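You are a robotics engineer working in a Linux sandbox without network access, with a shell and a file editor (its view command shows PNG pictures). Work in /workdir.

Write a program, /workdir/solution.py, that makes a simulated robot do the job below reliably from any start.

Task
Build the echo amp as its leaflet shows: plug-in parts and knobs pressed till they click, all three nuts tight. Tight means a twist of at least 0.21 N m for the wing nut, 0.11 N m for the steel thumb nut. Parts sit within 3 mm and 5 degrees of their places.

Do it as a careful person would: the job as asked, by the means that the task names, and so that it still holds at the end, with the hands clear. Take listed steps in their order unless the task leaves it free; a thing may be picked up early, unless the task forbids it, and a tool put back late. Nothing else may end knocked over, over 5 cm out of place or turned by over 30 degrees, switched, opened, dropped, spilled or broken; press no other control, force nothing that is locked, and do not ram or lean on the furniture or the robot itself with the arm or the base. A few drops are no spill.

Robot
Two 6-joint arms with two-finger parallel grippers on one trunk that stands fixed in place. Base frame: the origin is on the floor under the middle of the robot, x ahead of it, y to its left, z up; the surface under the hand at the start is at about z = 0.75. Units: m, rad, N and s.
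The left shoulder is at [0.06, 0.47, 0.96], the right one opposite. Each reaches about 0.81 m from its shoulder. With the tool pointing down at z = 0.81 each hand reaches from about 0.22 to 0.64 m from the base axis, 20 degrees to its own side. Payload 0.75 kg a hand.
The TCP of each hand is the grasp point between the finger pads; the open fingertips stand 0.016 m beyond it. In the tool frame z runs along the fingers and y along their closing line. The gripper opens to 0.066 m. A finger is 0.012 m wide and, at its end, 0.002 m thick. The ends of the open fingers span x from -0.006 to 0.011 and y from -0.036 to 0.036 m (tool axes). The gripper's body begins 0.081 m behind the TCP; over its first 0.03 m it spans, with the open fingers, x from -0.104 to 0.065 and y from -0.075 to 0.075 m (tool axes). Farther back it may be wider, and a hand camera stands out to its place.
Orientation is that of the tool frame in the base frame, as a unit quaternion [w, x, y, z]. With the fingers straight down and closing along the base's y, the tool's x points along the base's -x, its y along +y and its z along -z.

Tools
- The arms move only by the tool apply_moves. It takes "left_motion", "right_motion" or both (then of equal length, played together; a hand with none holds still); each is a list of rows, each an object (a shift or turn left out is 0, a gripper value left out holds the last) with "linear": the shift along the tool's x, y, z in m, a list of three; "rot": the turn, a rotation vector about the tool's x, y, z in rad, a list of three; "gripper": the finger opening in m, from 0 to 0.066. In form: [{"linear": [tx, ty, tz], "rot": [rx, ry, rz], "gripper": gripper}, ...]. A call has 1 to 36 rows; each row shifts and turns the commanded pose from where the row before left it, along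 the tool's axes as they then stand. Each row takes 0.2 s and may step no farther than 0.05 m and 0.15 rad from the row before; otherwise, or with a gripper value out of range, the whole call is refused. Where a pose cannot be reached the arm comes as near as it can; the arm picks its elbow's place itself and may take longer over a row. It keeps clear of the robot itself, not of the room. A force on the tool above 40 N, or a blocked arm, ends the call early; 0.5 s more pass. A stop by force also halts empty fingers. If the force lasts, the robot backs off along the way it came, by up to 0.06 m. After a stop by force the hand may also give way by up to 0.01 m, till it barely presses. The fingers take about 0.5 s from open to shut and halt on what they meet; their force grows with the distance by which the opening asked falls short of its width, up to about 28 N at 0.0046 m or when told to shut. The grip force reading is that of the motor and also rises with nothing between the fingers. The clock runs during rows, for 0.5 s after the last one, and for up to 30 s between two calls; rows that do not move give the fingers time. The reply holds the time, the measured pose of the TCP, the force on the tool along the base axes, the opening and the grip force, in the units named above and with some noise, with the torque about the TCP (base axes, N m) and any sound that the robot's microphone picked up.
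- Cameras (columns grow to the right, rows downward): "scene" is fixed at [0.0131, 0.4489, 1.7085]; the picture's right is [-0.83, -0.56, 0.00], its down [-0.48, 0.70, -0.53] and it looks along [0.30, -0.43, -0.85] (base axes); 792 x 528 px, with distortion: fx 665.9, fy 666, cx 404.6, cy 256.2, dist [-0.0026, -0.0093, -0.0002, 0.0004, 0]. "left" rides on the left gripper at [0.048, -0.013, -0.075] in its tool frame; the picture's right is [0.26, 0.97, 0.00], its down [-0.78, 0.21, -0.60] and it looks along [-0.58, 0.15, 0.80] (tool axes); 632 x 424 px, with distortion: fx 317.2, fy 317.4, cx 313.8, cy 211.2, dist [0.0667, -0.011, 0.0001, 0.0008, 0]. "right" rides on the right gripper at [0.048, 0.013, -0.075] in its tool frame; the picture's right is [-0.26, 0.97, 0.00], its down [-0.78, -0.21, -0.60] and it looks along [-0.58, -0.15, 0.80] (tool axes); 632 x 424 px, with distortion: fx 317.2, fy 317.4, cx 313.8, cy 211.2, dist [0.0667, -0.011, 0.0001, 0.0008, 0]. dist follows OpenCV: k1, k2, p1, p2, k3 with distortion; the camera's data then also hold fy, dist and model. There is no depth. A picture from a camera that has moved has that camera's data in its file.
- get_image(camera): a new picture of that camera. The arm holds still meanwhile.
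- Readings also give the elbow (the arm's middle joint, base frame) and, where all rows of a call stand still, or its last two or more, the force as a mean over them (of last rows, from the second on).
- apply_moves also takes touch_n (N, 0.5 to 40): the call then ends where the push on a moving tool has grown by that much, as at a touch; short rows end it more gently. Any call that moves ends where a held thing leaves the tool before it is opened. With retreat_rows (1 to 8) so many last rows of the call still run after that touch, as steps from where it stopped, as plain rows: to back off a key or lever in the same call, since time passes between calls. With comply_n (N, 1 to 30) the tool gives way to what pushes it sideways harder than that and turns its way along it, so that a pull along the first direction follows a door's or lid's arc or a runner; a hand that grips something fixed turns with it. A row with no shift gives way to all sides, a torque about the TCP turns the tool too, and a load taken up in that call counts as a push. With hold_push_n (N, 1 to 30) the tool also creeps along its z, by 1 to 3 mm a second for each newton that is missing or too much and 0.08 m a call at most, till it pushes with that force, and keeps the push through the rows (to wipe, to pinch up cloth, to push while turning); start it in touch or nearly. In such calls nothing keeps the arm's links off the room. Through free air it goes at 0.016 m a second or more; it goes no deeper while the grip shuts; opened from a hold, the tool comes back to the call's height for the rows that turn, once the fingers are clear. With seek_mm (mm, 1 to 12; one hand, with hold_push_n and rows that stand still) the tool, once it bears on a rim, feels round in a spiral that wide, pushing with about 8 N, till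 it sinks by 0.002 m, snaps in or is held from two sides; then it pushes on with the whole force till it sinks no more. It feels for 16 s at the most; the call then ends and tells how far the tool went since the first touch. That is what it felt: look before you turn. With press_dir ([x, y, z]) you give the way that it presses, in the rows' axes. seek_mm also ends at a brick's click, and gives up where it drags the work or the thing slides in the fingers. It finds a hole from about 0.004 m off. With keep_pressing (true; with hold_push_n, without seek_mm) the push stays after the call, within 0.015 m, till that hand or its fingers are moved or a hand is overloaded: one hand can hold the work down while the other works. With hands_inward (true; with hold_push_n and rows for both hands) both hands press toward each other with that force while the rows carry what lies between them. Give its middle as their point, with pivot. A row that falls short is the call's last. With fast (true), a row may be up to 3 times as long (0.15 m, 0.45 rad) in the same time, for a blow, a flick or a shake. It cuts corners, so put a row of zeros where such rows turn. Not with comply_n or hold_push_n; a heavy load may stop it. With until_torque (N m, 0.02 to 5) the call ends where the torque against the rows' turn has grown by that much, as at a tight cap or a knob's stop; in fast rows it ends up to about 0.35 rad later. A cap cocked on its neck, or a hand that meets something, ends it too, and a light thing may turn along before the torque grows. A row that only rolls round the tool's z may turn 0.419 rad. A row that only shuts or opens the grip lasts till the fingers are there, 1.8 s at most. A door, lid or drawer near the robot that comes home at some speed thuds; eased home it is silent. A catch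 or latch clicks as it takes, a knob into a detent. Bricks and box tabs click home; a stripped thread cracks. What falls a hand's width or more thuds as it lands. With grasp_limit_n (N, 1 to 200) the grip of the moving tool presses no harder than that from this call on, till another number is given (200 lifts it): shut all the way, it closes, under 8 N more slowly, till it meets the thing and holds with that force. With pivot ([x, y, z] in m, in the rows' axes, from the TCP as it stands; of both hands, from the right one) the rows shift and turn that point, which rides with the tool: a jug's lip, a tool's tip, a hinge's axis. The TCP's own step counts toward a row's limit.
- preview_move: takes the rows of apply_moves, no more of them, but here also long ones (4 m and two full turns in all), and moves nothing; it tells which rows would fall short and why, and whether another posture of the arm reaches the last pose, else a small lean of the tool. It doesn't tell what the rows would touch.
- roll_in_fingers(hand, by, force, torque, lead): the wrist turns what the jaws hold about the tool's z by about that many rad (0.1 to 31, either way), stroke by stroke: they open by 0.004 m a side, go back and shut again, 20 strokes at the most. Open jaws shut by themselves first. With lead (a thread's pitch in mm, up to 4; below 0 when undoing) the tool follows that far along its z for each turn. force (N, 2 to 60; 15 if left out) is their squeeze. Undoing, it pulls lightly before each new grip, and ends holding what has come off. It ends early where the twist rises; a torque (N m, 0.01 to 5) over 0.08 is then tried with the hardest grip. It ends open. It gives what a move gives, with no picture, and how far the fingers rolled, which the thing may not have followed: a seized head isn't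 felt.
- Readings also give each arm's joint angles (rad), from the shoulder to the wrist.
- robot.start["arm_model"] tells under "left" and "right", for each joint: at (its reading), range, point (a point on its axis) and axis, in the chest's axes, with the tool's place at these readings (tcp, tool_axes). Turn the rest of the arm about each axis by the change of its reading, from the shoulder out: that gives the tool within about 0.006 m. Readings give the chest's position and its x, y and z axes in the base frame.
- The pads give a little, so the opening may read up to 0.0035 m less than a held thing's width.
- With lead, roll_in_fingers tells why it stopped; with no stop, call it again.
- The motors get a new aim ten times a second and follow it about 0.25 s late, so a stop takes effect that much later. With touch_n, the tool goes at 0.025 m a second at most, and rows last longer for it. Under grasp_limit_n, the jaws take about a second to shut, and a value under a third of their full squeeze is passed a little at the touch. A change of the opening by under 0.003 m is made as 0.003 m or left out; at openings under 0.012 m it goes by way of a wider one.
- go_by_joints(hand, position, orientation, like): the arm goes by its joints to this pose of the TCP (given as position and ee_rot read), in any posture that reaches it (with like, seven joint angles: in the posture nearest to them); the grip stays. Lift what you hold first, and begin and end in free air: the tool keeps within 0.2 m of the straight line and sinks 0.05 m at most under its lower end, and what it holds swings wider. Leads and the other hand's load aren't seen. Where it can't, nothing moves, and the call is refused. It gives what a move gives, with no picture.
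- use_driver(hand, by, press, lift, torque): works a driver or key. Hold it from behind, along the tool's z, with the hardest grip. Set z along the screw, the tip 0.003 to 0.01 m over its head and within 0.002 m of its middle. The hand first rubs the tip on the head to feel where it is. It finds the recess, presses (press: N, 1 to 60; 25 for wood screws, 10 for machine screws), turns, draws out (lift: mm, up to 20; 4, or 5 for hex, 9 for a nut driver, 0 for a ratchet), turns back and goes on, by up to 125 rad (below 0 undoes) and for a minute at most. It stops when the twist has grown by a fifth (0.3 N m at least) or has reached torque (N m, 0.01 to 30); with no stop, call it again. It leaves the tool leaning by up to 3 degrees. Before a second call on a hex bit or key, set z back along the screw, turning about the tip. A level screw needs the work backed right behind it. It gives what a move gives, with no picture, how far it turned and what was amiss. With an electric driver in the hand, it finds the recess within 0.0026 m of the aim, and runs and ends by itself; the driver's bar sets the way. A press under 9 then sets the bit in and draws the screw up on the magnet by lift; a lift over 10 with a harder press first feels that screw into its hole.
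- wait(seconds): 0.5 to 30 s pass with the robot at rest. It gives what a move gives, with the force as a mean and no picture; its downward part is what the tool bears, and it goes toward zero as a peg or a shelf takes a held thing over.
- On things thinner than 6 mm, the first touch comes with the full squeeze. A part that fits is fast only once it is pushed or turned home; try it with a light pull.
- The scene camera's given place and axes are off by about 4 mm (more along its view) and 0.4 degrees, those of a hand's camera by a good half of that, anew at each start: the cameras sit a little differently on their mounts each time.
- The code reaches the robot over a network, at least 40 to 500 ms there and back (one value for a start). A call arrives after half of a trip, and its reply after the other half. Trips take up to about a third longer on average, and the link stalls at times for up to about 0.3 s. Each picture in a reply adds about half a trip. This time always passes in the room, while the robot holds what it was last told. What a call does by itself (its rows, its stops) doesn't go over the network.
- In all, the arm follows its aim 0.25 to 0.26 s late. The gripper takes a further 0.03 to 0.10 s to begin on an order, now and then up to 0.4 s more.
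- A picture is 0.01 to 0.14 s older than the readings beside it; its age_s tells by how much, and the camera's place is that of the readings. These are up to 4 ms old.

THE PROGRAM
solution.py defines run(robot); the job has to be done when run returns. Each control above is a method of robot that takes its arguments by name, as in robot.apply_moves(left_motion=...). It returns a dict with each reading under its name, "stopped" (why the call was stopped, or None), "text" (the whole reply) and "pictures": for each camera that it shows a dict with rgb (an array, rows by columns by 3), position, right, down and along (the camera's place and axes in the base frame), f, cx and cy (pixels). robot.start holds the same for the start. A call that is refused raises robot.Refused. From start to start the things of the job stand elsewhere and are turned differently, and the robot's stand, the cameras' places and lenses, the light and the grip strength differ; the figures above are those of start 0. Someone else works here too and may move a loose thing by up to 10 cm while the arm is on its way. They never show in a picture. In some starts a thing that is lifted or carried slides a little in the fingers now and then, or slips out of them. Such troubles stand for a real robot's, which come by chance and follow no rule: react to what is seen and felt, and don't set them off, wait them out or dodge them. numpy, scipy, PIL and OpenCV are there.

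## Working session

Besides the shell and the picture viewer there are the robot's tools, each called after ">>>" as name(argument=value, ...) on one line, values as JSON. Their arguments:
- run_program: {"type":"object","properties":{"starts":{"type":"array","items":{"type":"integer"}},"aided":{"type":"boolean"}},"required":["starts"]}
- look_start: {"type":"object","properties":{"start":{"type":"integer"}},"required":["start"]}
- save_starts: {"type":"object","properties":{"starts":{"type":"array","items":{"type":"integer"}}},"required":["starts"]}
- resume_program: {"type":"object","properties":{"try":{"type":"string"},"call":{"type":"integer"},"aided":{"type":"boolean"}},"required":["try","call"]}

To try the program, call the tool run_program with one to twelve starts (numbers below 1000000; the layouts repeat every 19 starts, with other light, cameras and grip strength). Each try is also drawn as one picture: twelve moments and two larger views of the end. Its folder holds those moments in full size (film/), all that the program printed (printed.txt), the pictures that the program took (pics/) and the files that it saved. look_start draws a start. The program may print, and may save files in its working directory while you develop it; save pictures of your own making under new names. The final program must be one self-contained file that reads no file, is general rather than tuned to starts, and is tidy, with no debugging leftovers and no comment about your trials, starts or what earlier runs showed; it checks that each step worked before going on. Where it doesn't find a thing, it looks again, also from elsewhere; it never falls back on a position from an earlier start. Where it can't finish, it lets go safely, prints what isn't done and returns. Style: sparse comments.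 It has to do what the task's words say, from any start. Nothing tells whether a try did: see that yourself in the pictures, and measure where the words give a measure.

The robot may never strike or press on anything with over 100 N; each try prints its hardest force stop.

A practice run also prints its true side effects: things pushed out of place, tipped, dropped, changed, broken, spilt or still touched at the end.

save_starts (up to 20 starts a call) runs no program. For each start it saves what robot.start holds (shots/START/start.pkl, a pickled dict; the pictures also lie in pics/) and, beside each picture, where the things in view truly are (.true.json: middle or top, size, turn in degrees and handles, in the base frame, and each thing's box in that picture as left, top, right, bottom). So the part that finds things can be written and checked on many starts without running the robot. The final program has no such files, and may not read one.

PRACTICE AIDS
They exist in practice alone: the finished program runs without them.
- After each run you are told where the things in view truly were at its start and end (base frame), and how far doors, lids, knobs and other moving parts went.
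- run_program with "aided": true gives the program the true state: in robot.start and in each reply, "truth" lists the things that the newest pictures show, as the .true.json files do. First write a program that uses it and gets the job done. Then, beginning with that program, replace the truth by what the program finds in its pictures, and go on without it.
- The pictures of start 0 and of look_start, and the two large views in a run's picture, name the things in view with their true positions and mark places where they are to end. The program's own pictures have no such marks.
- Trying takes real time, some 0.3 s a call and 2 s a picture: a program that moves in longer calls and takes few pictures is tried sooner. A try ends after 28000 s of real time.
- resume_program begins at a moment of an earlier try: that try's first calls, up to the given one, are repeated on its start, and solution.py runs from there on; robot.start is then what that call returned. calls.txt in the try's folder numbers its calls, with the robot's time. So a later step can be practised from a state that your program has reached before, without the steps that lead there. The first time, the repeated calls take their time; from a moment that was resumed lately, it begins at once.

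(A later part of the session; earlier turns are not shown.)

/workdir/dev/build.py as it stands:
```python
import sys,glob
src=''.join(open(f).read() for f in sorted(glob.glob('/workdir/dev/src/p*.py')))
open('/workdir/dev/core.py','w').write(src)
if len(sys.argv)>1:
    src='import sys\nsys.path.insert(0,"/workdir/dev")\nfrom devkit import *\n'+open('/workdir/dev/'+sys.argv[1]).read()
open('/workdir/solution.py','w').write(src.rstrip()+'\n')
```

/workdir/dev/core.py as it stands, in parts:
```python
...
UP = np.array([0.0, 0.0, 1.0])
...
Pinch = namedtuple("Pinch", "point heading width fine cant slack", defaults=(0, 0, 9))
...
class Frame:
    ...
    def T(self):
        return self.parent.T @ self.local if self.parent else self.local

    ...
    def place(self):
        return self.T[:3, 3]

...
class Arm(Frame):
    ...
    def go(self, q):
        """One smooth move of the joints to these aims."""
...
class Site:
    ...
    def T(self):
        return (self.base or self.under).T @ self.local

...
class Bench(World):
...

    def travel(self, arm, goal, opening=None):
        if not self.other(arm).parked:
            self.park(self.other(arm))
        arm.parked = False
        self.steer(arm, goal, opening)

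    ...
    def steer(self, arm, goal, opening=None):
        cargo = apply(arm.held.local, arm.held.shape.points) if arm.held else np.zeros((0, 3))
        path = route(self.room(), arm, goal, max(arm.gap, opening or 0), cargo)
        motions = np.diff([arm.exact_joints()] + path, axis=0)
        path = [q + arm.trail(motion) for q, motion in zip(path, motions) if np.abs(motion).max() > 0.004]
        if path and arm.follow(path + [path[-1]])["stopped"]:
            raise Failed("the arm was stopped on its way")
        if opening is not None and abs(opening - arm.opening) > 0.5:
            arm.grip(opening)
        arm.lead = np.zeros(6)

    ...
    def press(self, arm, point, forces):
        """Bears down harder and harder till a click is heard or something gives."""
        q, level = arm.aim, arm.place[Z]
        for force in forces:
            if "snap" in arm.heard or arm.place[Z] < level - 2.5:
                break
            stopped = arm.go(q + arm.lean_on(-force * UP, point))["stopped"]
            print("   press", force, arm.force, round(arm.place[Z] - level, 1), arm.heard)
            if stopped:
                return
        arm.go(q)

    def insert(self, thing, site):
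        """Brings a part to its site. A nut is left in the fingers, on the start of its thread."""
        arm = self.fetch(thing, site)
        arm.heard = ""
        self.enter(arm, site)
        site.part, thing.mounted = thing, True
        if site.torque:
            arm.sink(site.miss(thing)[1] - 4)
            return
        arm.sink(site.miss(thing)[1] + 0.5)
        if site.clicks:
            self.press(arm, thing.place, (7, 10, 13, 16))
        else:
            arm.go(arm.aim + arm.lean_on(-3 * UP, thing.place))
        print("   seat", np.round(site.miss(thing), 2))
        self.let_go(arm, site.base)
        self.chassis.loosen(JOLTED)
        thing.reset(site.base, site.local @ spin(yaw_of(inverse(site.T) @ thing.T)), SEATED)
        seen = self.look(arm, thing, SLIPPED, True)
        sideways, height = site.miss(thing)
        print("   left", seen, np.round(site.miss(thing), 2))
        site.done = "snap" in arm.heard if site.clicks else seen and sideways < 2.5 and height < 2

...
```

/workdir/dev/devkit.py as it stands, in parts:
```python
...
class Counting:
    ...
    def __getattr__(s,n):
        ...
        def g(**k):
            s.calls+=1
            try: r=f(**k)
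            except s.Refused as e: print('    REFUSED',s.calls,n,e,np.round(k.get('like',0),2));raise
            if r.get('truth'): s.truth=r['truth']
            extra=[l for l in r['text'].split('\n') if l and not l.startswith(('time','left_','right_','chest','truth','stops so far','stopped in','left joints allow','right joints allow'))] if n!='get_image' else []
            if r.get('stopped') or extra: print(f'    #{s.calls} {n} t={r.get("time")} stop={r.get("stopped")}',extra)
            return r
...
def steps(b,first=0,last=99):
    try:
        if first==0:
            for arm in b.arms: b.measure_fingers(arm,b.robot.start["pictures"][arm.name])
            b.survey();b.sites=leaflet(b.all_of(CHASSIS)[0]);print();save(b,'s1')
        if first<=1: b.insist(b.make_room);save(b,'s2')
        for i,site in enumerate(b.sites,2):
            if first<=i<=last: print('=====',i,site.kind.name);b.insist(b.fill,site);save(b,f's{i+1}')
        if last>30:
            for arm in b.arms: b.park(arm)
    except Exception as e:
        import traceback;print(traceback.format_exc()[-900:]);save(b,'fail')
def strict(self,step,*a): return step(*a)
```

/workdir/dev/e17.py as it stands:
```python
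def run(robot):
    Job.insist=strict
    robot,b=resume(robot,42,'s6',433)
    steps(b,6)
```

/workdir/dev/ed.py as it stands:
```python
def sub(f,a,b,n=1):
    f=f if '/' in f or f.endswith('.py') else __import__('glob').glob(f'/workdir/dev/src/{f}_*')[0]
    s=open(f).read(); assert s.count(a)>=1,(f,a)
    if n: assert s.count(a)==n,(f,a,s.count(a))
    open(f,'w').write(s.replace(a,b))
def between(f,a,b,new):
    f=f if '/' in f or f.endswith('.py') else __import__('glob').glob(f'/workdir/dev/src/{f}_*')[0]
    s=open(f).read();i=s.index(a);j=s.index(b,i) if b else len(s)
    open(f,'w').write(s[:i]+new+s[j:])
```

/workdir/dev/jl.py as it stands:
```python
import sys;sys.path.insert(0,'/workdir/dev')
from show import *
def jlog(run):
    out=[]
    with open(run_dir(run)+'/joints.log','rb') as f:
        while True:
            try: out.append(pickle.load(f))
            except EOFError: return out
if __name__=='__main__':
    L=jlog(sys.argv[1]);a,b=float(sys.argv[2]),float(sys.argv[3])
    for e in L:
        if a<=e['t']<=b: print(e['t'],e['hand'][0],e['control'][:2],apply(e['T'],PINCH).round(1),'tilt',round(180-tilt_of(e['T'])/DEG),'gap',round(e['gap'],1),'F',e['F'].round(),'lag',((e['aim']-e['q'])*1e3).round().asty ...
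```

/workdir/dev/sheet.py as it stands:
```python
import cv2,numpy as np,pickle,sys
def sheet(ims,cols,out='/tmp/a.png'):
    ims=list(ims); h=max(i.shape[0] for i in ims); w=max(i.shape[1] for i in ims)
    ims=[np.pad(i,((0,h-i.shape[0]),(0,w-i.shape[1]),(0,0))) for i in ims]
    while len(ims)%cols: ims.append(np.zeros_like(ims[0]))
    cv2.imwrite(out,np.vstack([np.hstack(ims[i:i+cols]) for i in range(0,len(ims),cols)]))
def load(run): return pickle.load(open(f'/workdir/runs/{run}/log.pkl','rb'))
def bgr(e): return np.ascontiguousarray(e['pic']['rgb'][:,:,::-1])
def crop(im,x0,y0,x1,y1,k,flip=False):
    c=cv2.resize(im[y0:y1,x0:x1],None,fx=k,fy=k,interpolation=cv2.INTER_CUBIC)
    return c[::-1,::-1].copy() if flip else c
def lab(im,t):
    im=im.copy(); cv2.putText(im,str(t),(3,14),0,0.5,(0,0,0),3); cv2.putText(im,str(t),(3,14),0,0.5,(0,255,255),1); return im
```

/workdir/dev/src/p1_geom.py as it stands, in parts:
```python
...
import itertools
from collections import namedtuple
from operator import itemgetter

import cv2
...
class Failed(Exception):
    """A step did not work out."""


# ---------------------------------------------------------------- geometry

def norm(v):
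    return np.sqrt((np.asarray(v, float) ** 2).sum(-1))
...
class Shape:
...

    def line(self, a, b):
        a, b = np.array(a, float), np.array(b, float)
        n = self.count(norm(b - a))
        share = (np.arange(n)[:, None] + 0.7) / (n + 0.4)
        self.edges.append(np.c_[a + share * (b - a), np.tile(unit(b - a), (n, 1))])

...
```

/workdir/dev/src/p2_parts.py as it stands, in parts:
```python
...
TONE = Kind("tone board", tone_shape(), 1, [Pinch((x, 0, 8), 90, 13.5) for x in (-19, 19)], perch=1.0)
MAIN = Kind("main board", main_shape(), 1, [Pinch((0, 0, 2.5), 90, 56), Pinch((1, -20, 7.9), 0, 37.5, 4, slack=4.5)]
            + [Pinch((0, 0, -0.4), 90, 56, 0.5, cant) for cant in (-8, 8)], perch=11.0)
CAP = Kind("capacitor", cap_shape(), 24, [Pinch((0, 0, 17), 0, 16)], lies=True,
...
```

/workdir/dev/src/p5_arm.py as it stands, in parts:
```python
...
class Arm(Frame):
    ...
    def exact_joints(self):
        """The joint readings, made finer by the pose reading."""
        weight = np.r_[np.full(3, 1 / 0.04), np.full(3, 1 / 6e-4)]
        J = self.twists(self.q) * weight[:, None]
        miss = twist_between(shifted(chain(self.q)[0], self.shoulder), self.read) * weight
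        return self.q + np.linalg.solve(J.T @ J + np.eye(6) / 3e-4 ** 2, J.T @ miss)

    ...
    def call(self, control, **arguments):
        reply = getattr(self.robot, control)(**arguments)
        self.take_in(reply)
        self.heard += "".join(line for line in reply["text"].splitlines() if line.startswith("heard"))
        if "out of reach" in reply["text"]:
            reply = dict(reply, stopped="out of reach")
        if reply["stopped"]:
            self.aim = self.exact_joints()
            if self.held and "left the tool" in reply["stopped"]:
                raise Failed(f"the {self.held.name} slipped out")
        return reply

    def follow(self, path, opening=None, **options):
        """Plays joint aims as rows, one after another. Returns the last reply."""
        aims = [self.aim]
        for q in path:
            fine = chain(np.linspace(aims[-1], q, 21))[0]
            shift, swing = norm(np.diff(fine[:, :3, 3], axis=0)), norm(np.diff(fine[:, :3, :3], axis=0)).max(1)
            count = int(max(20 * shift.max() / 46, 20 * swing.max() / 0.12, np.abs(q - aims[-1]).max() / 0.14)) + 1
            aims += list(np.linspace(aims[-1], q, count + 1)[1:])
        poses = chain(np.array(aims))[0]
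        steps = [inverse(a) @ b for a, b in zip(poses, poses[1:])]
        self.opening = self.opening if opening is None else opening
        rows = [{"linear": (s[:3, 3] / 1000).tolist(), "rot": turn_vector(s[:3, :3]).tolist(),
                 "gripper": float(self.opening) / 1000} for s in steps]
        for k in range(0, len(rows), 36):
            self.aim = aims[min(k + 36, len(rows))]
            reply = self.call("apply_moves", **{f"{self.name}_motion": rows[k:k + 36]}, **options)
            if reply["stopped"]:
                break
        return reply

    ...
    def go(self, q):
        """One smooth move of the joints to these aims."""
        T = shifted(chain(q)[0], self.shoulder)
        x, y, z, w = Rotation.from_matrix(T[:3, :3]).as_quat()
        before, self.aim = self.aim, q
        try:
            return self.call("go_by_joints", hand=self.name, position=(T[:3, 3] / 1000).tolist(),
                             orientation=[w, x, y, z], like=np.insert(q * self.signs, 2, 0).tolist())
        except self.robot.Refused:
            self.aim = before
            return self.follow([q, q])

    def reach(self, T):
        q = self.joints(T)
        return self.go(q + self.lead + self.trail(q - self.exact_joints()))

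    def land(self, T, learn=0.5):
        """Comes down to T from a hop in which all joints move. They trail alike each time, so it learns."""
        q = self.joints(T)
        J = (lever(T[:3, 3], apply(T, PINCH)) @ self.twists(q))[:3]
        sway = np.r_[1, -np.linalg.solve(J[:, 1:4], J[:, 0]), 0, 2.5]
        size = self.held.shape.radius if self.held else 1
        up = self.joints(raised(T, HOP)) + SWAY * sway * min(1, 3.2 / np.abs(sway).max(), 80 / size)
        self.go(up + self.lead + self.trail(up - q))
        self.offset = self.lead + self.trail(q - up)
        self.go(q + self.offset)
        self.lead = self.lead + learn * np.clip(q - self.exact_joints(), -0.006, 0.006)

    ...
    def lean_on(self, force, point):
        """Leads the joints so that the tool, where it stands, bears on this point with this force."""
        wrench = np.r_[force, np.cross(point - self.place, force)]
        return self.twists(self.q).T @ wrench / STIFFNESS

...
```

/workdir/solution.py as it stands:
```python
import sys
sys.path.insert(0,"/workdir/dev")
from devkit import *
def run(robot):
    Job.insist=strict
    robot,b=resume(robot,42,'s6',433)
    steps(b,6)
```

>>> resume_program(try="042_start0", call=433)

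```text
start 0: the program ran to its end; ended at 644 s after 104 calls; force stops 21, the hardest at 56 N; side effects: am base is still touched; am main is still touched; picture: runs/044_start0/film.png
truly, at the start (base frame, m): amplifier chassis middle [0.466, -0.03, 0.786], turned -88.0 degrees; ring transformer middle [0.346, 0.15, 0.763], turned -51.0 degrees; clamp disc middle [0.307, -0.032, 0.754], turned -39.0 degrees; main board middle [0.513, -0.228, 0.764], turned -90.0 degrees; tone board middle [0.512, -0.314, 0.772], turned 0.0 degrees; amplifier hood middle [0.488, 0.214, 0.795], turned 89.0 degrees; wing nut middle [0.394, 0.392, 0.757], turned -120.0 degrees; capacitor middle [0.454, -0.504, 0.758], turned 93.0 degrees; capacitor middle [0.373, -0.202, 0.758], turned 28.0 degrees; heat sink middle [0.578, -0.266, 0.757], turned -21.0 degrees; relay middle [0.313, -0.348, 0.758], turned 6.0 degrees; blue player module middle [0.311, -0.207, 0.769], turned -108.0 degrees; red radio module middle [0.297, -0.25, 0.769], turned -108.0 degrees; flat fuse middle [0.597, -0.384, 0.753], turned 28.0 degrees; steel thumb nut middle [0.325, -0.513, 0.755], turned -107.0 degrees; steel thumb nut middle [0.387, -0.346, 0.755], turned -18.0 degrees
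truly, at the end (base frame, m): amplifier chassis middle [0.329, 0.0, 0.786], turned -89.0 degrees; ring transformer middle [0.357, 0.064, 0.77], turned -33.0 degrees; clamp disc middle [0.358, 0.062, 0.787], turned 125.0 degrees; main board middle [0.362, -0.031, 0.783], turned -89.0 degrees; tone board middle [0.282, -0.001, 0.802], turned -89.0 degrees; amplifier hood middle [0.488, 0.214, 0.795], turned 89.0 degrees; wing nut middle [0.357, 0.063, 0.798], turned -155.0 degrees; capacitor middle [0.454, -0.504, 0.758], turned 93.0 degrees; capacitor middle [0.373, -0.202, 0.758], turned 28.0 degrees; heat sink middle [0.578, -0.266, 0.757], turned -21.0 degrees; relay middle [0.313, -0.348, 0.758], turned 6.0 degrees; blue player module middle [0.311, -0.207, 0.769], turned -108.0 degrees; red radio module middle [0.297, -0.25, 0.769], turned -108.0 degrees; flat fuse middle [0.597, -0.384, 0.753], turned 28.0 degrees; amplifier knob middle [0.514, 0.354, 0.758], turned -56.0 degrees; amplifier knob middle [0.6, 0.216, 0.758], turned -84.0 degrees
he readings are from after the stop); the commanded pose is now the measured one']
  v12 r|chass 0.83/89 0.2 0.0|tone  0.61/41 0.0 0.0|main  0.76/539 0.1 0.1
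    #530 go_by_joints t=636.5 stop=stopped (right hand): the force on the tool passed its limit at 52 N (the readings are from after the stop); the commanded pose is now the measured one ['stopped (right hand): the force on the tool passed its limit at 52 N (the readings are from after the stop); the commanded pose is now the measured one']
    #532 go_by_joints t=638.5 stop=stopped (right hand): the force on the tool passed its limit at 52 N (the readings are from after the stop); the commanded pose is now the measured one ['stopped (right hand): the force on the tool passed its limit at 52 N (the readings are from after the stop); the commanded pose is now the measured one']
    #534 go_by_joints t=640.6 stop=stopped (right hand): the force on the tool passed its limit at 44 N (the readings are from after the stop); the commanded pose is now the measured one ['stopped (right hand): the force on the tool passed its limit at 44 N (the readings are from after the stop); the commanded pose is now the measured one']
    #536 go_by_joints t=642.6 stop=stopped (right hand): the force on the tool passed its limit at 55 N (the readings are from after the stop); the commanded pose is now the measured one ['stopped (right hand): the force on the tool passed its limit at 55 N (the readings are from after the stop); the commanded pose is now the measured one']
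   enter 8 4 [ 3.5  11.74] [ 4.01 11.44]
ent call last):
  File "/workdir/dev/devkit.py", line 127, in steps
    if first<=i<=last: print('=====',i,site.kind.name);b.insist(b.fill,site);save(b,f's{i+1}')
                                                       ~~~~~~~~^^^^^^^^^^^^^
  File "/workdir/dev/devkit.py", line 132, in strict
    def strict(self,step,*a): return step(*a)
                                     ~~~~^^^^
  File "/workdir/dev/core.py", line 2107, in fill
    self.insert(sorted(spare, key=lambda thing: thing.place[Y])[sorted(places).index(site.T[Y, 3])], site)
    ~~~~~~~~~~~^^^^^^^^^^^^^^^^^^^^^^^^^^^^^^^^^^^^^^^^^^^^^^^^^^^^^^^^^^^^^^^^^^^^^^^^^^^^^^^^^^^^^^^^^^^
  File "/workdir/dev/core.py", line 1953, in insert
    self.enter(arm, site)
    ~~~~~~~~~~^^^^^^^^^^^
  File "/workdir/dev/core.py", line 1935, in enter
    raise Failed(f"the {thing.name} does not go in")
core.Failed: the main board does not go in

SAVED fail call 537 t 643.5
```

```bash
cd /workdir/dev; python3 - <<'E'
from ed import *
sub('devkit.py','''print(f'    #{s.calls} {n} t={r.get("time")} stop={r.get("stopped")}',extra)''','''print(f'    #{s.calls} {n[:2]} t={r.get("time")}',(r.get("stopped") or '')[:90],[l[:150] for l in extra if not l.startswith('stopped (')])''')
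sub('devkit.py',"import traceback;print(traceback.format_exc()[-900:])","import traceback;print('FAIL',repr(e),' < '.join(f'{f.name}:{f.lineno}' for f in traceback.extract_tb(e.__traceback__)[::-1]))")
E
head -14 ../runs/044_start0/printed.txt | cut -c1-140; python3 jl.py 44 550 590; python3 show.py 44 f 1 2 3 4 5 6
```

```text
===== 6 main board
PLAN main board right grip 52 56.0 tilt 8 at [ 514. -231.  761.] stop None cost 7.4 0.6s
  v0 r|main  0.83/577 0.2 0.1
  v1 r|main  0.81/565 0.0 0.1
  v2 r|main  0.78/542 1.0 1.0
  v3 r|chass 0.86/78 3.4 1.3|tone  0.84/140 1.9 1.4|main  0.78/549 0.0 0.1
  v4 r|chass 0.76/91 1.0 0.4|tone  0.68/53 0.2 0.0|main  0.77/547 0.0 0.1
   enter 0 0 [ 0.51 10.7 ] [ 2.79 10.67]
  v5 r|chass 0.79/104 0.3 0.1|tone  0.67/48 0.1 0.0|main  0.78/558 0.1 0.3
   enter 1 2 [ 0.94 10.91] [ 1.71 10.71]
  v6 r|chass 0.78/95 0.3 0.0|tone  0.63/51 0.2 0.0|main  0.77/551 0.1 0.3
    #471 go_by_joints t=580.2 stop=stopped (right hand): the force on the tool passed its limit at 40 N (the readings are from after the sto
   enter 2 4 [ 0.97 11.21] [ 1.32 11.46]
  v7 r|chass 0.84/103 1.5 0.4|tone  0.59/43 0.1 0.1|main  0.78/556 0.1 0.1
550.8 r go [ 514.8 -230.6  774.7] tilt 10 gap 66.0 F [ 2.  1. -4.] lag [  3 -31  -3  -8  -1   6]  
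551.7 r go [ 514.3 -231.3  761. ] tilt 8 gap 66.0 F [0. 0. 3.] lag [ -1  -6   1   2 -10   1]  
553.3 r ap [ 515.8 -230.5  760.4] tilt 9 gap 53.6 F [5. 3. 4.] lag [ 0 -7 -2 -1  3  2]  
554.2 r go [ 513.4 -231.6  776.9] tilt 8 gap 53.6 F [ 0.  0. -8.] lag [  0 -38 -12   1   0  -1] main board 
555.1 r go [ 513.8 -231.6  780.4] tilt 8 gap 53.6 F [ 2.  0. -8.] lag [  0 -38 -13  -2   0   1] main board 
558.3 r ap [360.4 -38.5 795.2] tilt 10 gap 53.6 F [1. 2. 4.] lag [-1 -5 -2 -2  0  5] main board 
559.8 r go [361.9 -35.7 796.6] tilt 12 gap 53.6 F [-2. -2.  1.] lag [  2 -14  -9 -10  -2   8] main board 
560.7 r go [360.5 -36.3 777.2] tilt 10 gap 53.6 F [-2. -2. 10.] lag [-5  0 -4  6 -6  5] main board 
562.1 r go [361.3 -34.3 777.5] tilt 10 gap 53.9 F [-5. -6. 24.] lag [ -5  21  -2   1 -18  23] main board 
563.0 r go [360.5 -40.  781.1] tilt 12 gap 53.6 F [ 1.  2. -8.] lag [  3 -38 -13  -7   2   5] main board 
564.0 r go [360.1 -37.4 775. ] tilt 10 gap 53.6 F [-4. -5. 12.] lag [-6  1 -6  6 -9  1] main board 
565.4 r go [360.3 -38.  781.2] tilt 12 gap 53.6 F [ 3.  4. -7.] lag [  1 -38 -11  -7   5   2] main board 
566.3 r go [359.9 -36.3 773.1] tilt 10 gap 53.6 F [-5. -4.  8.] lag [-5 -1 -7  0 -4  3] main board 
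567.3 r go [359.9 -39.4 780.3] tilt 12 gap 53.6 F [-0. -1. -7.] lag [  1 -40 -12 -10   0   6] main board 
568.2 r go [361.  -35.9 777.5] tilt 10 gap 53.6 F [-4. -5. 15.] lag [-6  5 -5  3 -9  7] main board 
569.1 r go [361.2 -35.4 777.3] tilt 10 gap 53.6 F [-10. -14.  29.] lag [ -5  26  -4  -3 -28  28] main board 
570.1 r go [362.2 -38.6 780.6] tilt 12 gap 53.6 F [ 4.  7. -7.] lag [  2 -39  -8  -7   5   4] main board 
571.0 r go [361.  -37.  777.6] tilt 10 gap 53.6 F [-4. -4. 16.] lag [ -6   8  -3   2 -15  13] main board 
572.4 r go [361.6 -40.3 779.2] tilt 12 gap 53.6 F [ 1. -0. -7.] lag [  3 -37  -8 -11  -3   9] main board 
573.4 r go [361.8 -36.3 777.8] tilt 10 gap 53.6 F [-5. -6. 18.] lag [ -7  11  -3   5 -14  13] main board 
574.3 r go [362.8 -39.5 779.3] tilt 12 gap 53.6 F [ 3.  4. -6.] lag [  4 -34  -7 -10   2  10] main board 
575.3 r go [362.3 -35.7 777.8] tilt 10 gap 53.6 F [ -7. -10.  18.] lag [ -6  14  -2   5 -11   9] main board 
576.2 r go [361.9 -39.2 779.2] tilt 12 gap 53.6 F [ 5.  8. -5.] lag [  3 -32  -5 -12   0   6] main board 
577.2 r go [362.4 -36.1 777.9] tilt 10 gap 53.6 F [-6. -9. 20.] lag [ -7  18  -3   9 -11  11] main board 
578.1 r go [362.5 -39.2 779.3] tilt 12 gap 53.6 F [ 2.  2. -3.] lag [  2 -29  -4  -5   0   3] main board 
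579.0 r go [361.9 -36.5 777.8] tilt 10 gap 53.6 F [ -8. -11.  21.] lag [ -6  20  -1   4 -16  19] main board 
580.2 r go [361.7 -36.3 777.9] tilt 10 gap 53.6 F [-2. -6.  2.] lag [0 0 0 0 0 0] main board stopped (right hand): the force on the tool passed its limit at 40 N (the readings are from after the stop); the commanded pose is now the measured one
581.2 r go [363.2 -37.9 779.5] tilt 12 gap 53.6 F [ 2.  2. -2.] lag [  3 -23  -9  -7   8   3] main board 
582.1 r go [361.8 -37.5 777.5] tilt 10 gap 53.6 F [-10. -15.  25.] lag [ -5  25  -4   5 -21  17] main board 
583.5 r go [361.4 -37.5 779.1] tilt 12 gap 53.6 F [-4. -8. -1.] lag [  4 -17 -17 -12   4   8] main board 
584.5 r go [361.5 -36.  777.6] tilt 10 gap 53.6 F [-14. -21.  27.] lag [ -6  29  -8   9 -24  17] main board 
585.4 r go [362.2 -35.2 779. ] tilt 12 gap 53.6 F [-2. -3. -1.] lag [  1 -18 -12  -4   2  -4] main board 
586.4 r go [362.3 -34.  777.9] tilt 10 gap 53.6 F [-11. -16.  27.] lag [ -4  30  -5   2 -23  25] main board 
587.4 r go [363.1 -32.2 778. ] tilt 10 gap 53.6 F [1. 2. 0.] lag [0 0 0 0 0 0] main board stopped (right hand): the force on the tool passed its limit at 43 N (the readings are from after the stop); the commanded pose is now the measured one
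588.4 r go [363.4 -33.5 779.2] tilt 12 gap 53.6 F [ 5.  8. -2.] lag [  5 -20  -1 -13   5  12] main board 
589.3 r go [363.2 -32.7 777.7] tilt 11 gap 53.6 F [-7. -9. 28.] lag [ -3  29   3   3 -20  17] main board 
```

View /tmp/a.png

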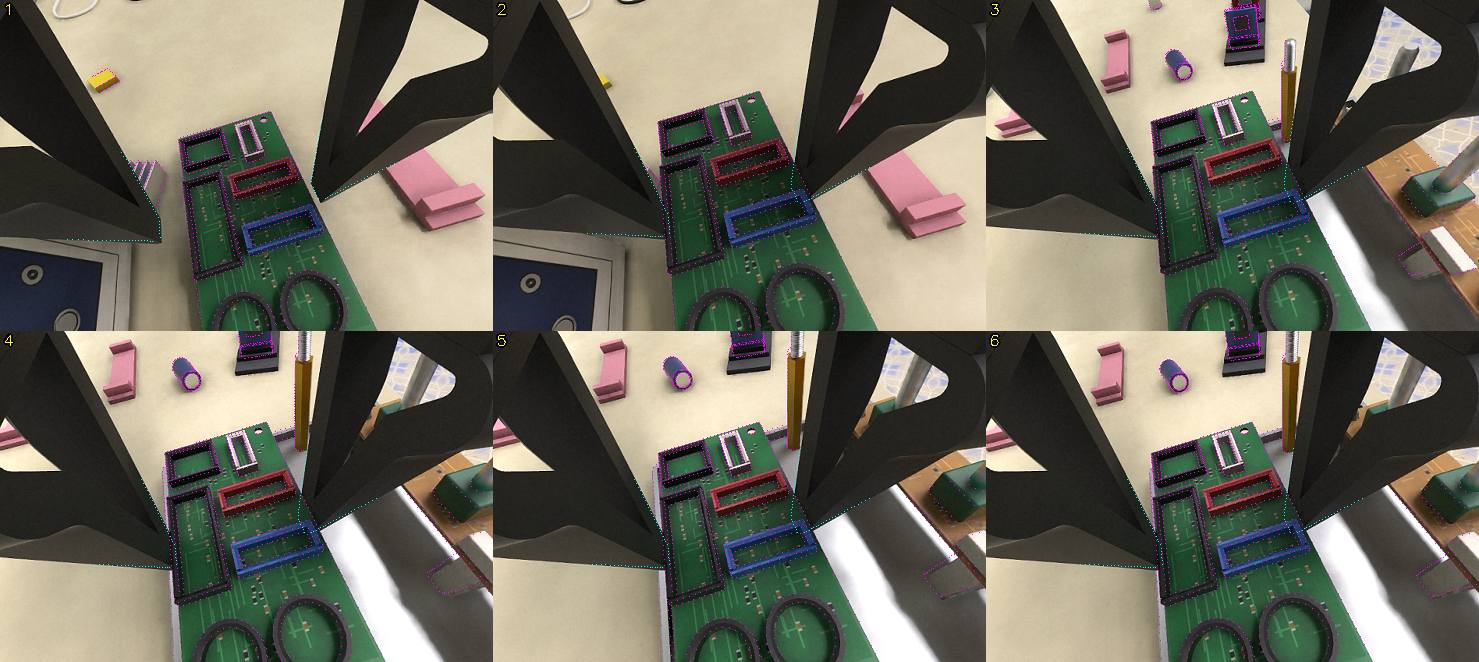

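```bash
cd /workdir/dev; python3 - <<'E'
from ed import *
sub('p2','''[Pinch((0, 0, 2.5), 90, 56), Pinch((1, -20, 7.9), 0, 37.5, 4, slack=4.5)]
            + [Pinch((0, 0, -0.4), 90, 56, 0.5, cant) for cant in (-8, 8)], perch=11.0)''','''[Pinch((14, 0, 2.5), 90, 56), Pinch((1, -20, 7.9), 0, 37.5, 4, slack=4.5)]
            + [Pinch((14, 0, -0.4), 90, 56, 0.5, cant) for cant in (-8, 8)], perch=11.0)''')
sub('p1','''    """A step did not work out."""
''','''    """A step did not work out."""


class Stopped(Failed):
    """The robot ended a move early."""
''')
between('p5','''        if "out of reach" in reply''','    def follow','''        if reply["stopped"] or "out of reach" in reply["text"]:
            self.aim, self.lead = self.exact_joints(), np.zeros(6)
        if reply["stopped"]:
            raise Stopped(reply["stopped"])

''')
sub('p5','''one after another. Returns the last reply."""''','''one after another."""''')
between('p5','''            reply = self.call("apply_moves"''','    def line','''            self.call("apply_moves", **{f"{self.name}_motion": rows[k:k + 36]})

    def grip(self, opening):
        self.follow([self.aim], opening)

''')
sub('p5','opening=None, **options):','opening=None):')
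sub('p5','return self.call("go_by_joints", hand=self.name, position=(T[:3, 3] / 1000).tolist(),\n                             orientation','self.call("go_by_joints", hand=self.name, position=(T[:3, 3] / 1000).tolist(),\n                      orientation')
sub('p5','return self.follow([q, q])','self.follow([q, q])')
sub('p5','return self.go(','self.go(',2)
sub('p5','self.lead = self.lead + learn * np.clip(q - self.exact_joints(), -0.006, 0.006)','self.lead = np.clip(self.lead + 0.5 * np.clip(q - self.exact_joints(), -0.006, 0.006), -0.012, 0.012)')
sub('p5','def land(self, T, learn=0.5)','def land(self, T)')
f='p9'
sub(f,'''        if path and arm.follow(path + [path[-1]])["stopped"]:
            raise Failed("the arm was stopped on its way")
''','''        if path:
            arm.follow(path + [path[-1]])
''')
between(f,'        q, level = arm.aim','    def insert','''        q, level = arm.aim, arm.place[Z]
        with suppress(Stopped):
            for force in forces:
                if "snap" in arm.heard or arm.place[Z] < level - 2.5:
                    break
                arm.go(q + arm.lean_on(-force * UP, point))
                print("   press", force, arm.force, round(arm.place[Z] - level, 1), arm.heard)
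            arm.go(q)

''')
sub('p1','from collections import namedtuple\n','from collections import namedtuple\nfrom contextlib import suppress\n')
E
python3 build.py e17.py
```

```text
(no output)
```

>>> resume_program(try="042_start0", call=433)

```text
start 0: the program ran to its end; ended at 546 s after 1 calls; force stops 0; side effects: none; picture: runs/045_start0/film.png
truly, at the start (base frame, m): amplifier chassis middle [0.466, -0.03, 0.786], turned -88.0 degrees; ring transformer middle [0.346, 0.15, 0.763], turned -51.0 degrees; clamp disc middle [0.307, -0.032, 0.754], turned -39.0 degrees; main board middle [0.513, -0.228, 0.764], turned -90.0 degrees; tone board middle [0.512, -0.314, 0.772], turned 0.0 degrees; amplifier hood middle [0.488, 0.214, 0.795], turned 89.0 degrees; wing nut middle [0.394, 0.392, 0.757], turned -120.0 degrees; capacitor middle [0.454, -0.504, 0.758], turned 93.0 degrees; capacitor middle [0.373, -0.202, 0.758], turned 28.0 degrees; heat sink middle [0.578, -0.266, 0.757], turned -21.0 degrees; relay middle [0.313, -0.348, 0.758], turned 6.0 degrees; blue player module middle [0.311, -0.207, 0.769], turned -108.0 degrees; red radio module middle [0.297, -0.25, 0.769], turned -108.0 degrees; flat fuse middle [0.597, -0.384, 0.753], turned 28.0 degrees; steel thumb nut middle [0.325, -0.513, 0.755], turned -107.0 degrees; steel thumb nut middle [0.387, -0.346, 0.755], turned -18.0 degrees
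truly, at the end (base frame, m): amplifier chassis middle [0.328, 0.0, 0.786], turned -89.0 degrees; ring transformer middle [0.357, 0.063, 0.77], turned -33.0 degrees; clamp disc middle [0.358, 0.062, 0.787], turned 125.0 degrees; main board middle [0.513, -0.228, 0.764], turned -90.0 degrees; tone board middle [0.282, -0.001, 0.802], turned -89.0 degrees; amplifier hood middle [0.488, 0.214, 0.795], turned 89.0 degrees; wing nut middle [0.357, 0.063, 0.798], turned -155.0 degrees; capacitor middle [0.454, -0.504, 0.758], turned 93.0 degrees; capacitor middle [0.373, -0.202, 0.758], turned 28.0 degrees; heat sink middle [0.578, -0.266, 0.757], turned -21.0 degrees; relay middle [0.313, -0.348, 0.758], turned 6.0 degrees; blue player module middle [0.311, -0.207, 0.769], turned -108.0 degrees; red radio module middle [0.297, -0.25, 0.769], turned -108.0 degrees; steel thumb nut middle [0.325, -0.513, 0.755], turned -107.0 degrees; steel thumb nut middle [0.387, -0.346, 0.755], turned -18.0 degrees; amplifier knob middle [0.514, 0.354, 0.758], turned -56.0 degrees
===== 6 main board
PLAN main board right grip 52 56.0 tilt 8 at [ 514. -231.  761.] stop None cost 7.4 0.6s
FAIL TypeError("'NoneType' object is not subscriptable") call:83 < follow:991 < steer:1685 < travel:1672 < take:1739 < lift:1891 < fetch:1902 < insert:1949 < fill:2105 < strict:132 < steps:127
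SAVED fail call 434 t 545.9
```

```bash
cd /workdir/dev; wc -l src/*; cat devkit.py; cat build.py; cat e17.py e16.py
```

```text
   252 src/p1_geom.py
   256 src/p2_parts.py
   239 src/p3_vision.py
    83 src/p4_filter.py
   236 src/p5_arm.py
   138 src/p6_room.py
   189 src/p7_find.py
   264 src/p8_world.py
   366 src/p9_bench.py
   122 src/pA_job.py
  2145 total
import pickle,os,json,time,glob,io
import core
from core import *
np.set_printoptions(legacy="1.25",precision=2,suppress=True,linewidth=170)
KINDS={k.name:k for k in vars(core).values() if isinstance(k,Kind)}
ALIAS={'amplifier chassis':'chassis','amplifier hood':'hood','steel thumb nut':'thumb nut','flat fuse':'fuse','blue player module':'blue module','red radio module':'red module'}
def kind_of(n):
    n=ALIAS.get(n,n)
    return KINDS.get(n) or (KNOB if 'knob' in n else None)
def truth_pose(t):
    k=kind_of(t['name']);R=about(Z,t['yaw']*DEG)
    if t['tilt']>45: R=R@about(X,np.pi/2)
    return pose(np.array(t['centre'])*1000-R@k.shape.middle,R)
def from_truth(b,truth):
    for t in truth:
        k=kind_of(t['name'])
        if k is None: print('unknown',t['name']);continue
        T=truth_pose(t)
        if abs(T[2,3]-750)<2.5 and t['tilt']<45 or k is CHASSIS: T[2,3]=750
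        b.add(k,T,np.diag(np.r_[1,1,2 if k is CHASSIS else .3,.3*DEG,.3*DEG,1*DEG]**2))
NV=[0]
def snap(b,view,arm,tag=''):
    os.makedirs('views',exist_ok=True)
    pickle.dump(dict(tag=tag,hand=arm.name,pic=view.picture,camera=view.camera,tool=arm.T,gap=arm.gap,time=arm.reply['time'],
        things=[(t.name,t.T,getattr(t.parent,'name',None)) for t in b.things]),open(f'views/{NV[0]:03d}.pkl','wb'));NV[0]+=1
_vi=View.__init__
def vi(self,picture,*a,**k): _vi(self,picture,*a,**k);self.picture=picture
View.__init__=vi
_measure=World.measure;TXT=[]
def measure(self,view,arm,t,*a,**k):
    before=inverse(arm.camera.T)@t.T;t.fit=None
    ok=_measure(self,view,arm,t,*a,**k)
    d=twist_between(arm.camera.T@before,t.T)
    if t.fit and t.fit.count: TXT.append(f"|{t.name[:5]}{'' if ok else ' NO'} {t.fit.share:.2f}/{t.fit.count} {norm(d[:3]):.1f} {norm(d[3:])/DEG:.1f}")
    return ok
World.measure=measure
_view=World.view
def view(self,*a,**k): World.last=v=_view(self,*a,**k);return v
World.view=view
_look=World.look
def look(self,arm,*a,**k):
    TXT.clear();ok=_look(self,arm,*a,**k)
    print(f'  v{NV[0]} {arm.name[0]}'+''.join(TXT));snap(self,World.last,arm)
    return ok
World.look=look
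def note(self,view,arm,txt): print(f'  v{NV[0]} {arm.name[0]}',txt);snap(self,view,arm)
World.note=note
class P(pickle.Pickler):
    def persistent_id(s,o):
        if o is s.robot: return 'robot'
        if isinstance(o,Kind): return 'K'+o.name
        if isinstance(o,Shape):
            for k in KINDS.values():
                if k.shape is o: return 'S'+k.name
class U(pickle.Unpickler):
    def persistent_load(s,p): return s.robot if p=='robot' else KINDS[p[1:]] if p[0]=='K' else KINDS[p[1:]].shape
def save(b,name):
    for t in b.things: t.fit=None
    with open(name+'.state','wb') as f: p=P(f);p.robot=b.robot;p.dump(b)
    print('SAVED',name,'call',b.robot.calls,'t',max(a.reply['time'] for a in b.arms))
def restore(robot,path):
    with open(path,'rb') as f: u=U(f);u.robot=robot;return u.load()
class Counting:
    def __init__(s,robot,calls=0): s._r=robot;s.calls=calls;s.start=robot.start;s.Refused=robot.Refused;s.verbose=False;s.truth=None
    def __getattr__(s,n):
        f=getattr(s._r,n)
        def g(**k):
            s.calls+=1
            try: r=f(**k)
            except s.Refused as e: print('    REFUSED',s.calls,n,e,np.round(k.get('like',0),2));raise
            if r.get('truth'): s.truth=r['truth']
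            extra=[l for l in r['text'].split('\n') if l and not l.startswith(('time','left_','right_','chest','truth','stops so far','stopped in','left joints allow','right joints allow'))] if n!='get_image' else []
            if r.get('stopped') or extra: print(f'    #{s.calls} {n[:2]} t={r.get("time")}',(r.get("stopped") or '')[:90],[l[:150] for l in extra if not l.startswith('stopped (')])
            return r
        return g
def st(arm,goal=None,tag=''):
    s=f'  {tag} t={arm.reply["time"]} p={arm.place.round(1)} gap={arm.gap:.1f} gf={arm.reply[arm.name+"_gripper_force"]} F={arm.force} tq={arm.reply[arm.name+"_torque"]} lag={((arm.aim-arm.exact_joints())*1e3).round(0)}'
    if goal is not None: e=twist_between(goal,arm.T);s+=f' err={e[:3].round(1)} {(e[3:]/DEG).round(1)}'
    print(s)
_call=Arm.call
def call(self,control,**k):
    r=_call(self,control,**k)
    with open('joints.log','ab') as f: pickle.dump(dict(hand=self.name,control=control,aim=self.aim.copy(),q=self.exact_joints(),F=self.force,tq=np.array(r[self.name+'_torque']),stop=r['stopped'],t=r['time'],T=self.T,held=getattr(self.held,'name',None),gap=self.gap),f)
    return r
Arm.call=call
def resume(robot,run,name,calls):
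    robot=Counting(robot,calls);b=restore(robot,glob.glob(f'/workdir/runs/{run:03d}_*/{name}.state')[0]);return robot,b
def one(b,k,i=0): return b.all_of(k)[i]
def rel(thing,site,tag=''):
    L=inverse(site)@thing.T;print(f'  {tag} rel {L[:3,3].round(2)} rot {(turn_vector(L[:3,:3])/DEG).round(1)}')
class Dummy:
    calls=0;Refused=Exception
def offline(run,name): return restore(Dummy(),glob.glob(f'/workdir/runs/{run:03d}_*/{name}.state')[0])
def why(b,thing,T,arms=None,top=4):
    k=thing.kind;room=b.room([thing]);rows=[]
    for arm in arms or b.arms:
        for g,(G,w) in enumerate(zip(k.tools,k.widths)):
            P=T@k.turns@G;c=grasp_costs(room,arm,P,w,1.);sp=np.minimum(arm.spare_reach(P),arm.spare_reach(raised(P,40))+2);o=opening_for(w,3)
            for i in range(len(P)):
                p=P[i:i+1]
                if sp[i]>-10 and tilt_of(p[0])>124*DEG and abs(p[0,2,1])<.15:
                    cl=[room.above(p,BODY_POINTS,7)[0]-7]+[room.above(p,np.r_[x+(0,o/2,0),(x+(0,o/2,0))*(1,-1,1)],m)[0] for x,m in((TIP_POINTS,1),(SHANK_POINTS,3))]
                    rows.append((min(min(cl),sp[i]-14),f'     {arm.name[0]} g{g} w{w} lean {180-tilt_of(p[0])/DEG:.0f} cost {c[i]:.1f} spare {sp[i]:.0f} body/tip/shank {np.round(cl)}'))
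    for _,r in sorted(rows,reverse=True)[:top]: print(r)
def wall(b,x): Room.stamp(b.ground,np.array([(xx,y,1500) for xx in (x,950) for y in (-900,800)]))

_plan=Bench.plan
def plan(self,thing,site):
    t0=time.time();arm,g,tu,stop=r=_plan(self,thing,site);G=thing.T@tu@thing.kind.tools[g]
    print('PLAN',thing.name,arm.name,'grip',g,thing.kind.widths[g],'tilt',round(180-tilt_of(G)/DEG),'at',thing.place.round(),'stop',None if stop is None else (stop[:3,3].round(),round(tilt_of(stop)/DEG)),f'cost {self.total:.1f} {time.time()-t0:.1f}s');return r
Bench.plan=plan

def keep(self,shots):
    pack=lambda p: dict(p,rgb=cv2.imencode('.png',p['rgb'])[1])
    start=dict(self.robot.start);start['pictures']={k:pack(p) for k,p in start['pictures'].items()}
    log=[dict(hand=a.name,reply={k:v for k,v in r.items() if k not in('pictures','text')},pic=pack(p),truth=[]) for a,r,p in shots]
    pickle.dump((start,log),open(f'tour{self.tours}.pkl','wb'))
Job.keep=keep

def steps(b,first=0,last=99):
    try:
        if first==0:
            for arm in b.arms: b.measure_fingers(arm,b.robot.start["pictures"][arm.name])
            b.survey();b.sites=leaflet(b.all_of(CHASSIS)[0]);print();save(b,'s1')
        if first<=1: b.insist(b.make_room);save(b,'s2')
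        for i,site in enumerate(b.sites,2):
            if first<=i<=last: print('=====',i,site.kind.name);b.insist(b.fill,site);save(b,f's{i+1}')
        if last>30:
            for arm in b.arms: b.park(arm)
    except Exception as e:
        import traceback;print('FAIL',repr(e),' < '.join(f'{f.name}:{f.lineno}' for f in traceback.extract_tb(e.__traceback__)[::-1]));save(b,'fail')
def strict(self,step,*a): return step(*a)
import sys,glob
src=''.join(open(f).read() for f in sorted(glob.glob('/workdir/dev/src/p*.py')))
open('/workdir/dev/core.py','w').write(src)
if len(sys.argv)>1:
    src='import sys\nsys.path.insert(0,"/workdir/dev")\nfrom devkit import *\n'+open('/workdir/dev/'+sys.argv[1]).read()
open('/workdir/solution.py','w').write(src.rstrip()+'\n')
def run(robot):
    Job.insist=strict
    robot,b=resume(robot,42,'s6',433)
    steps(b,6)
def run(robot):
    Job.insist=strict
    steps(Job(Counting(robot)))
```

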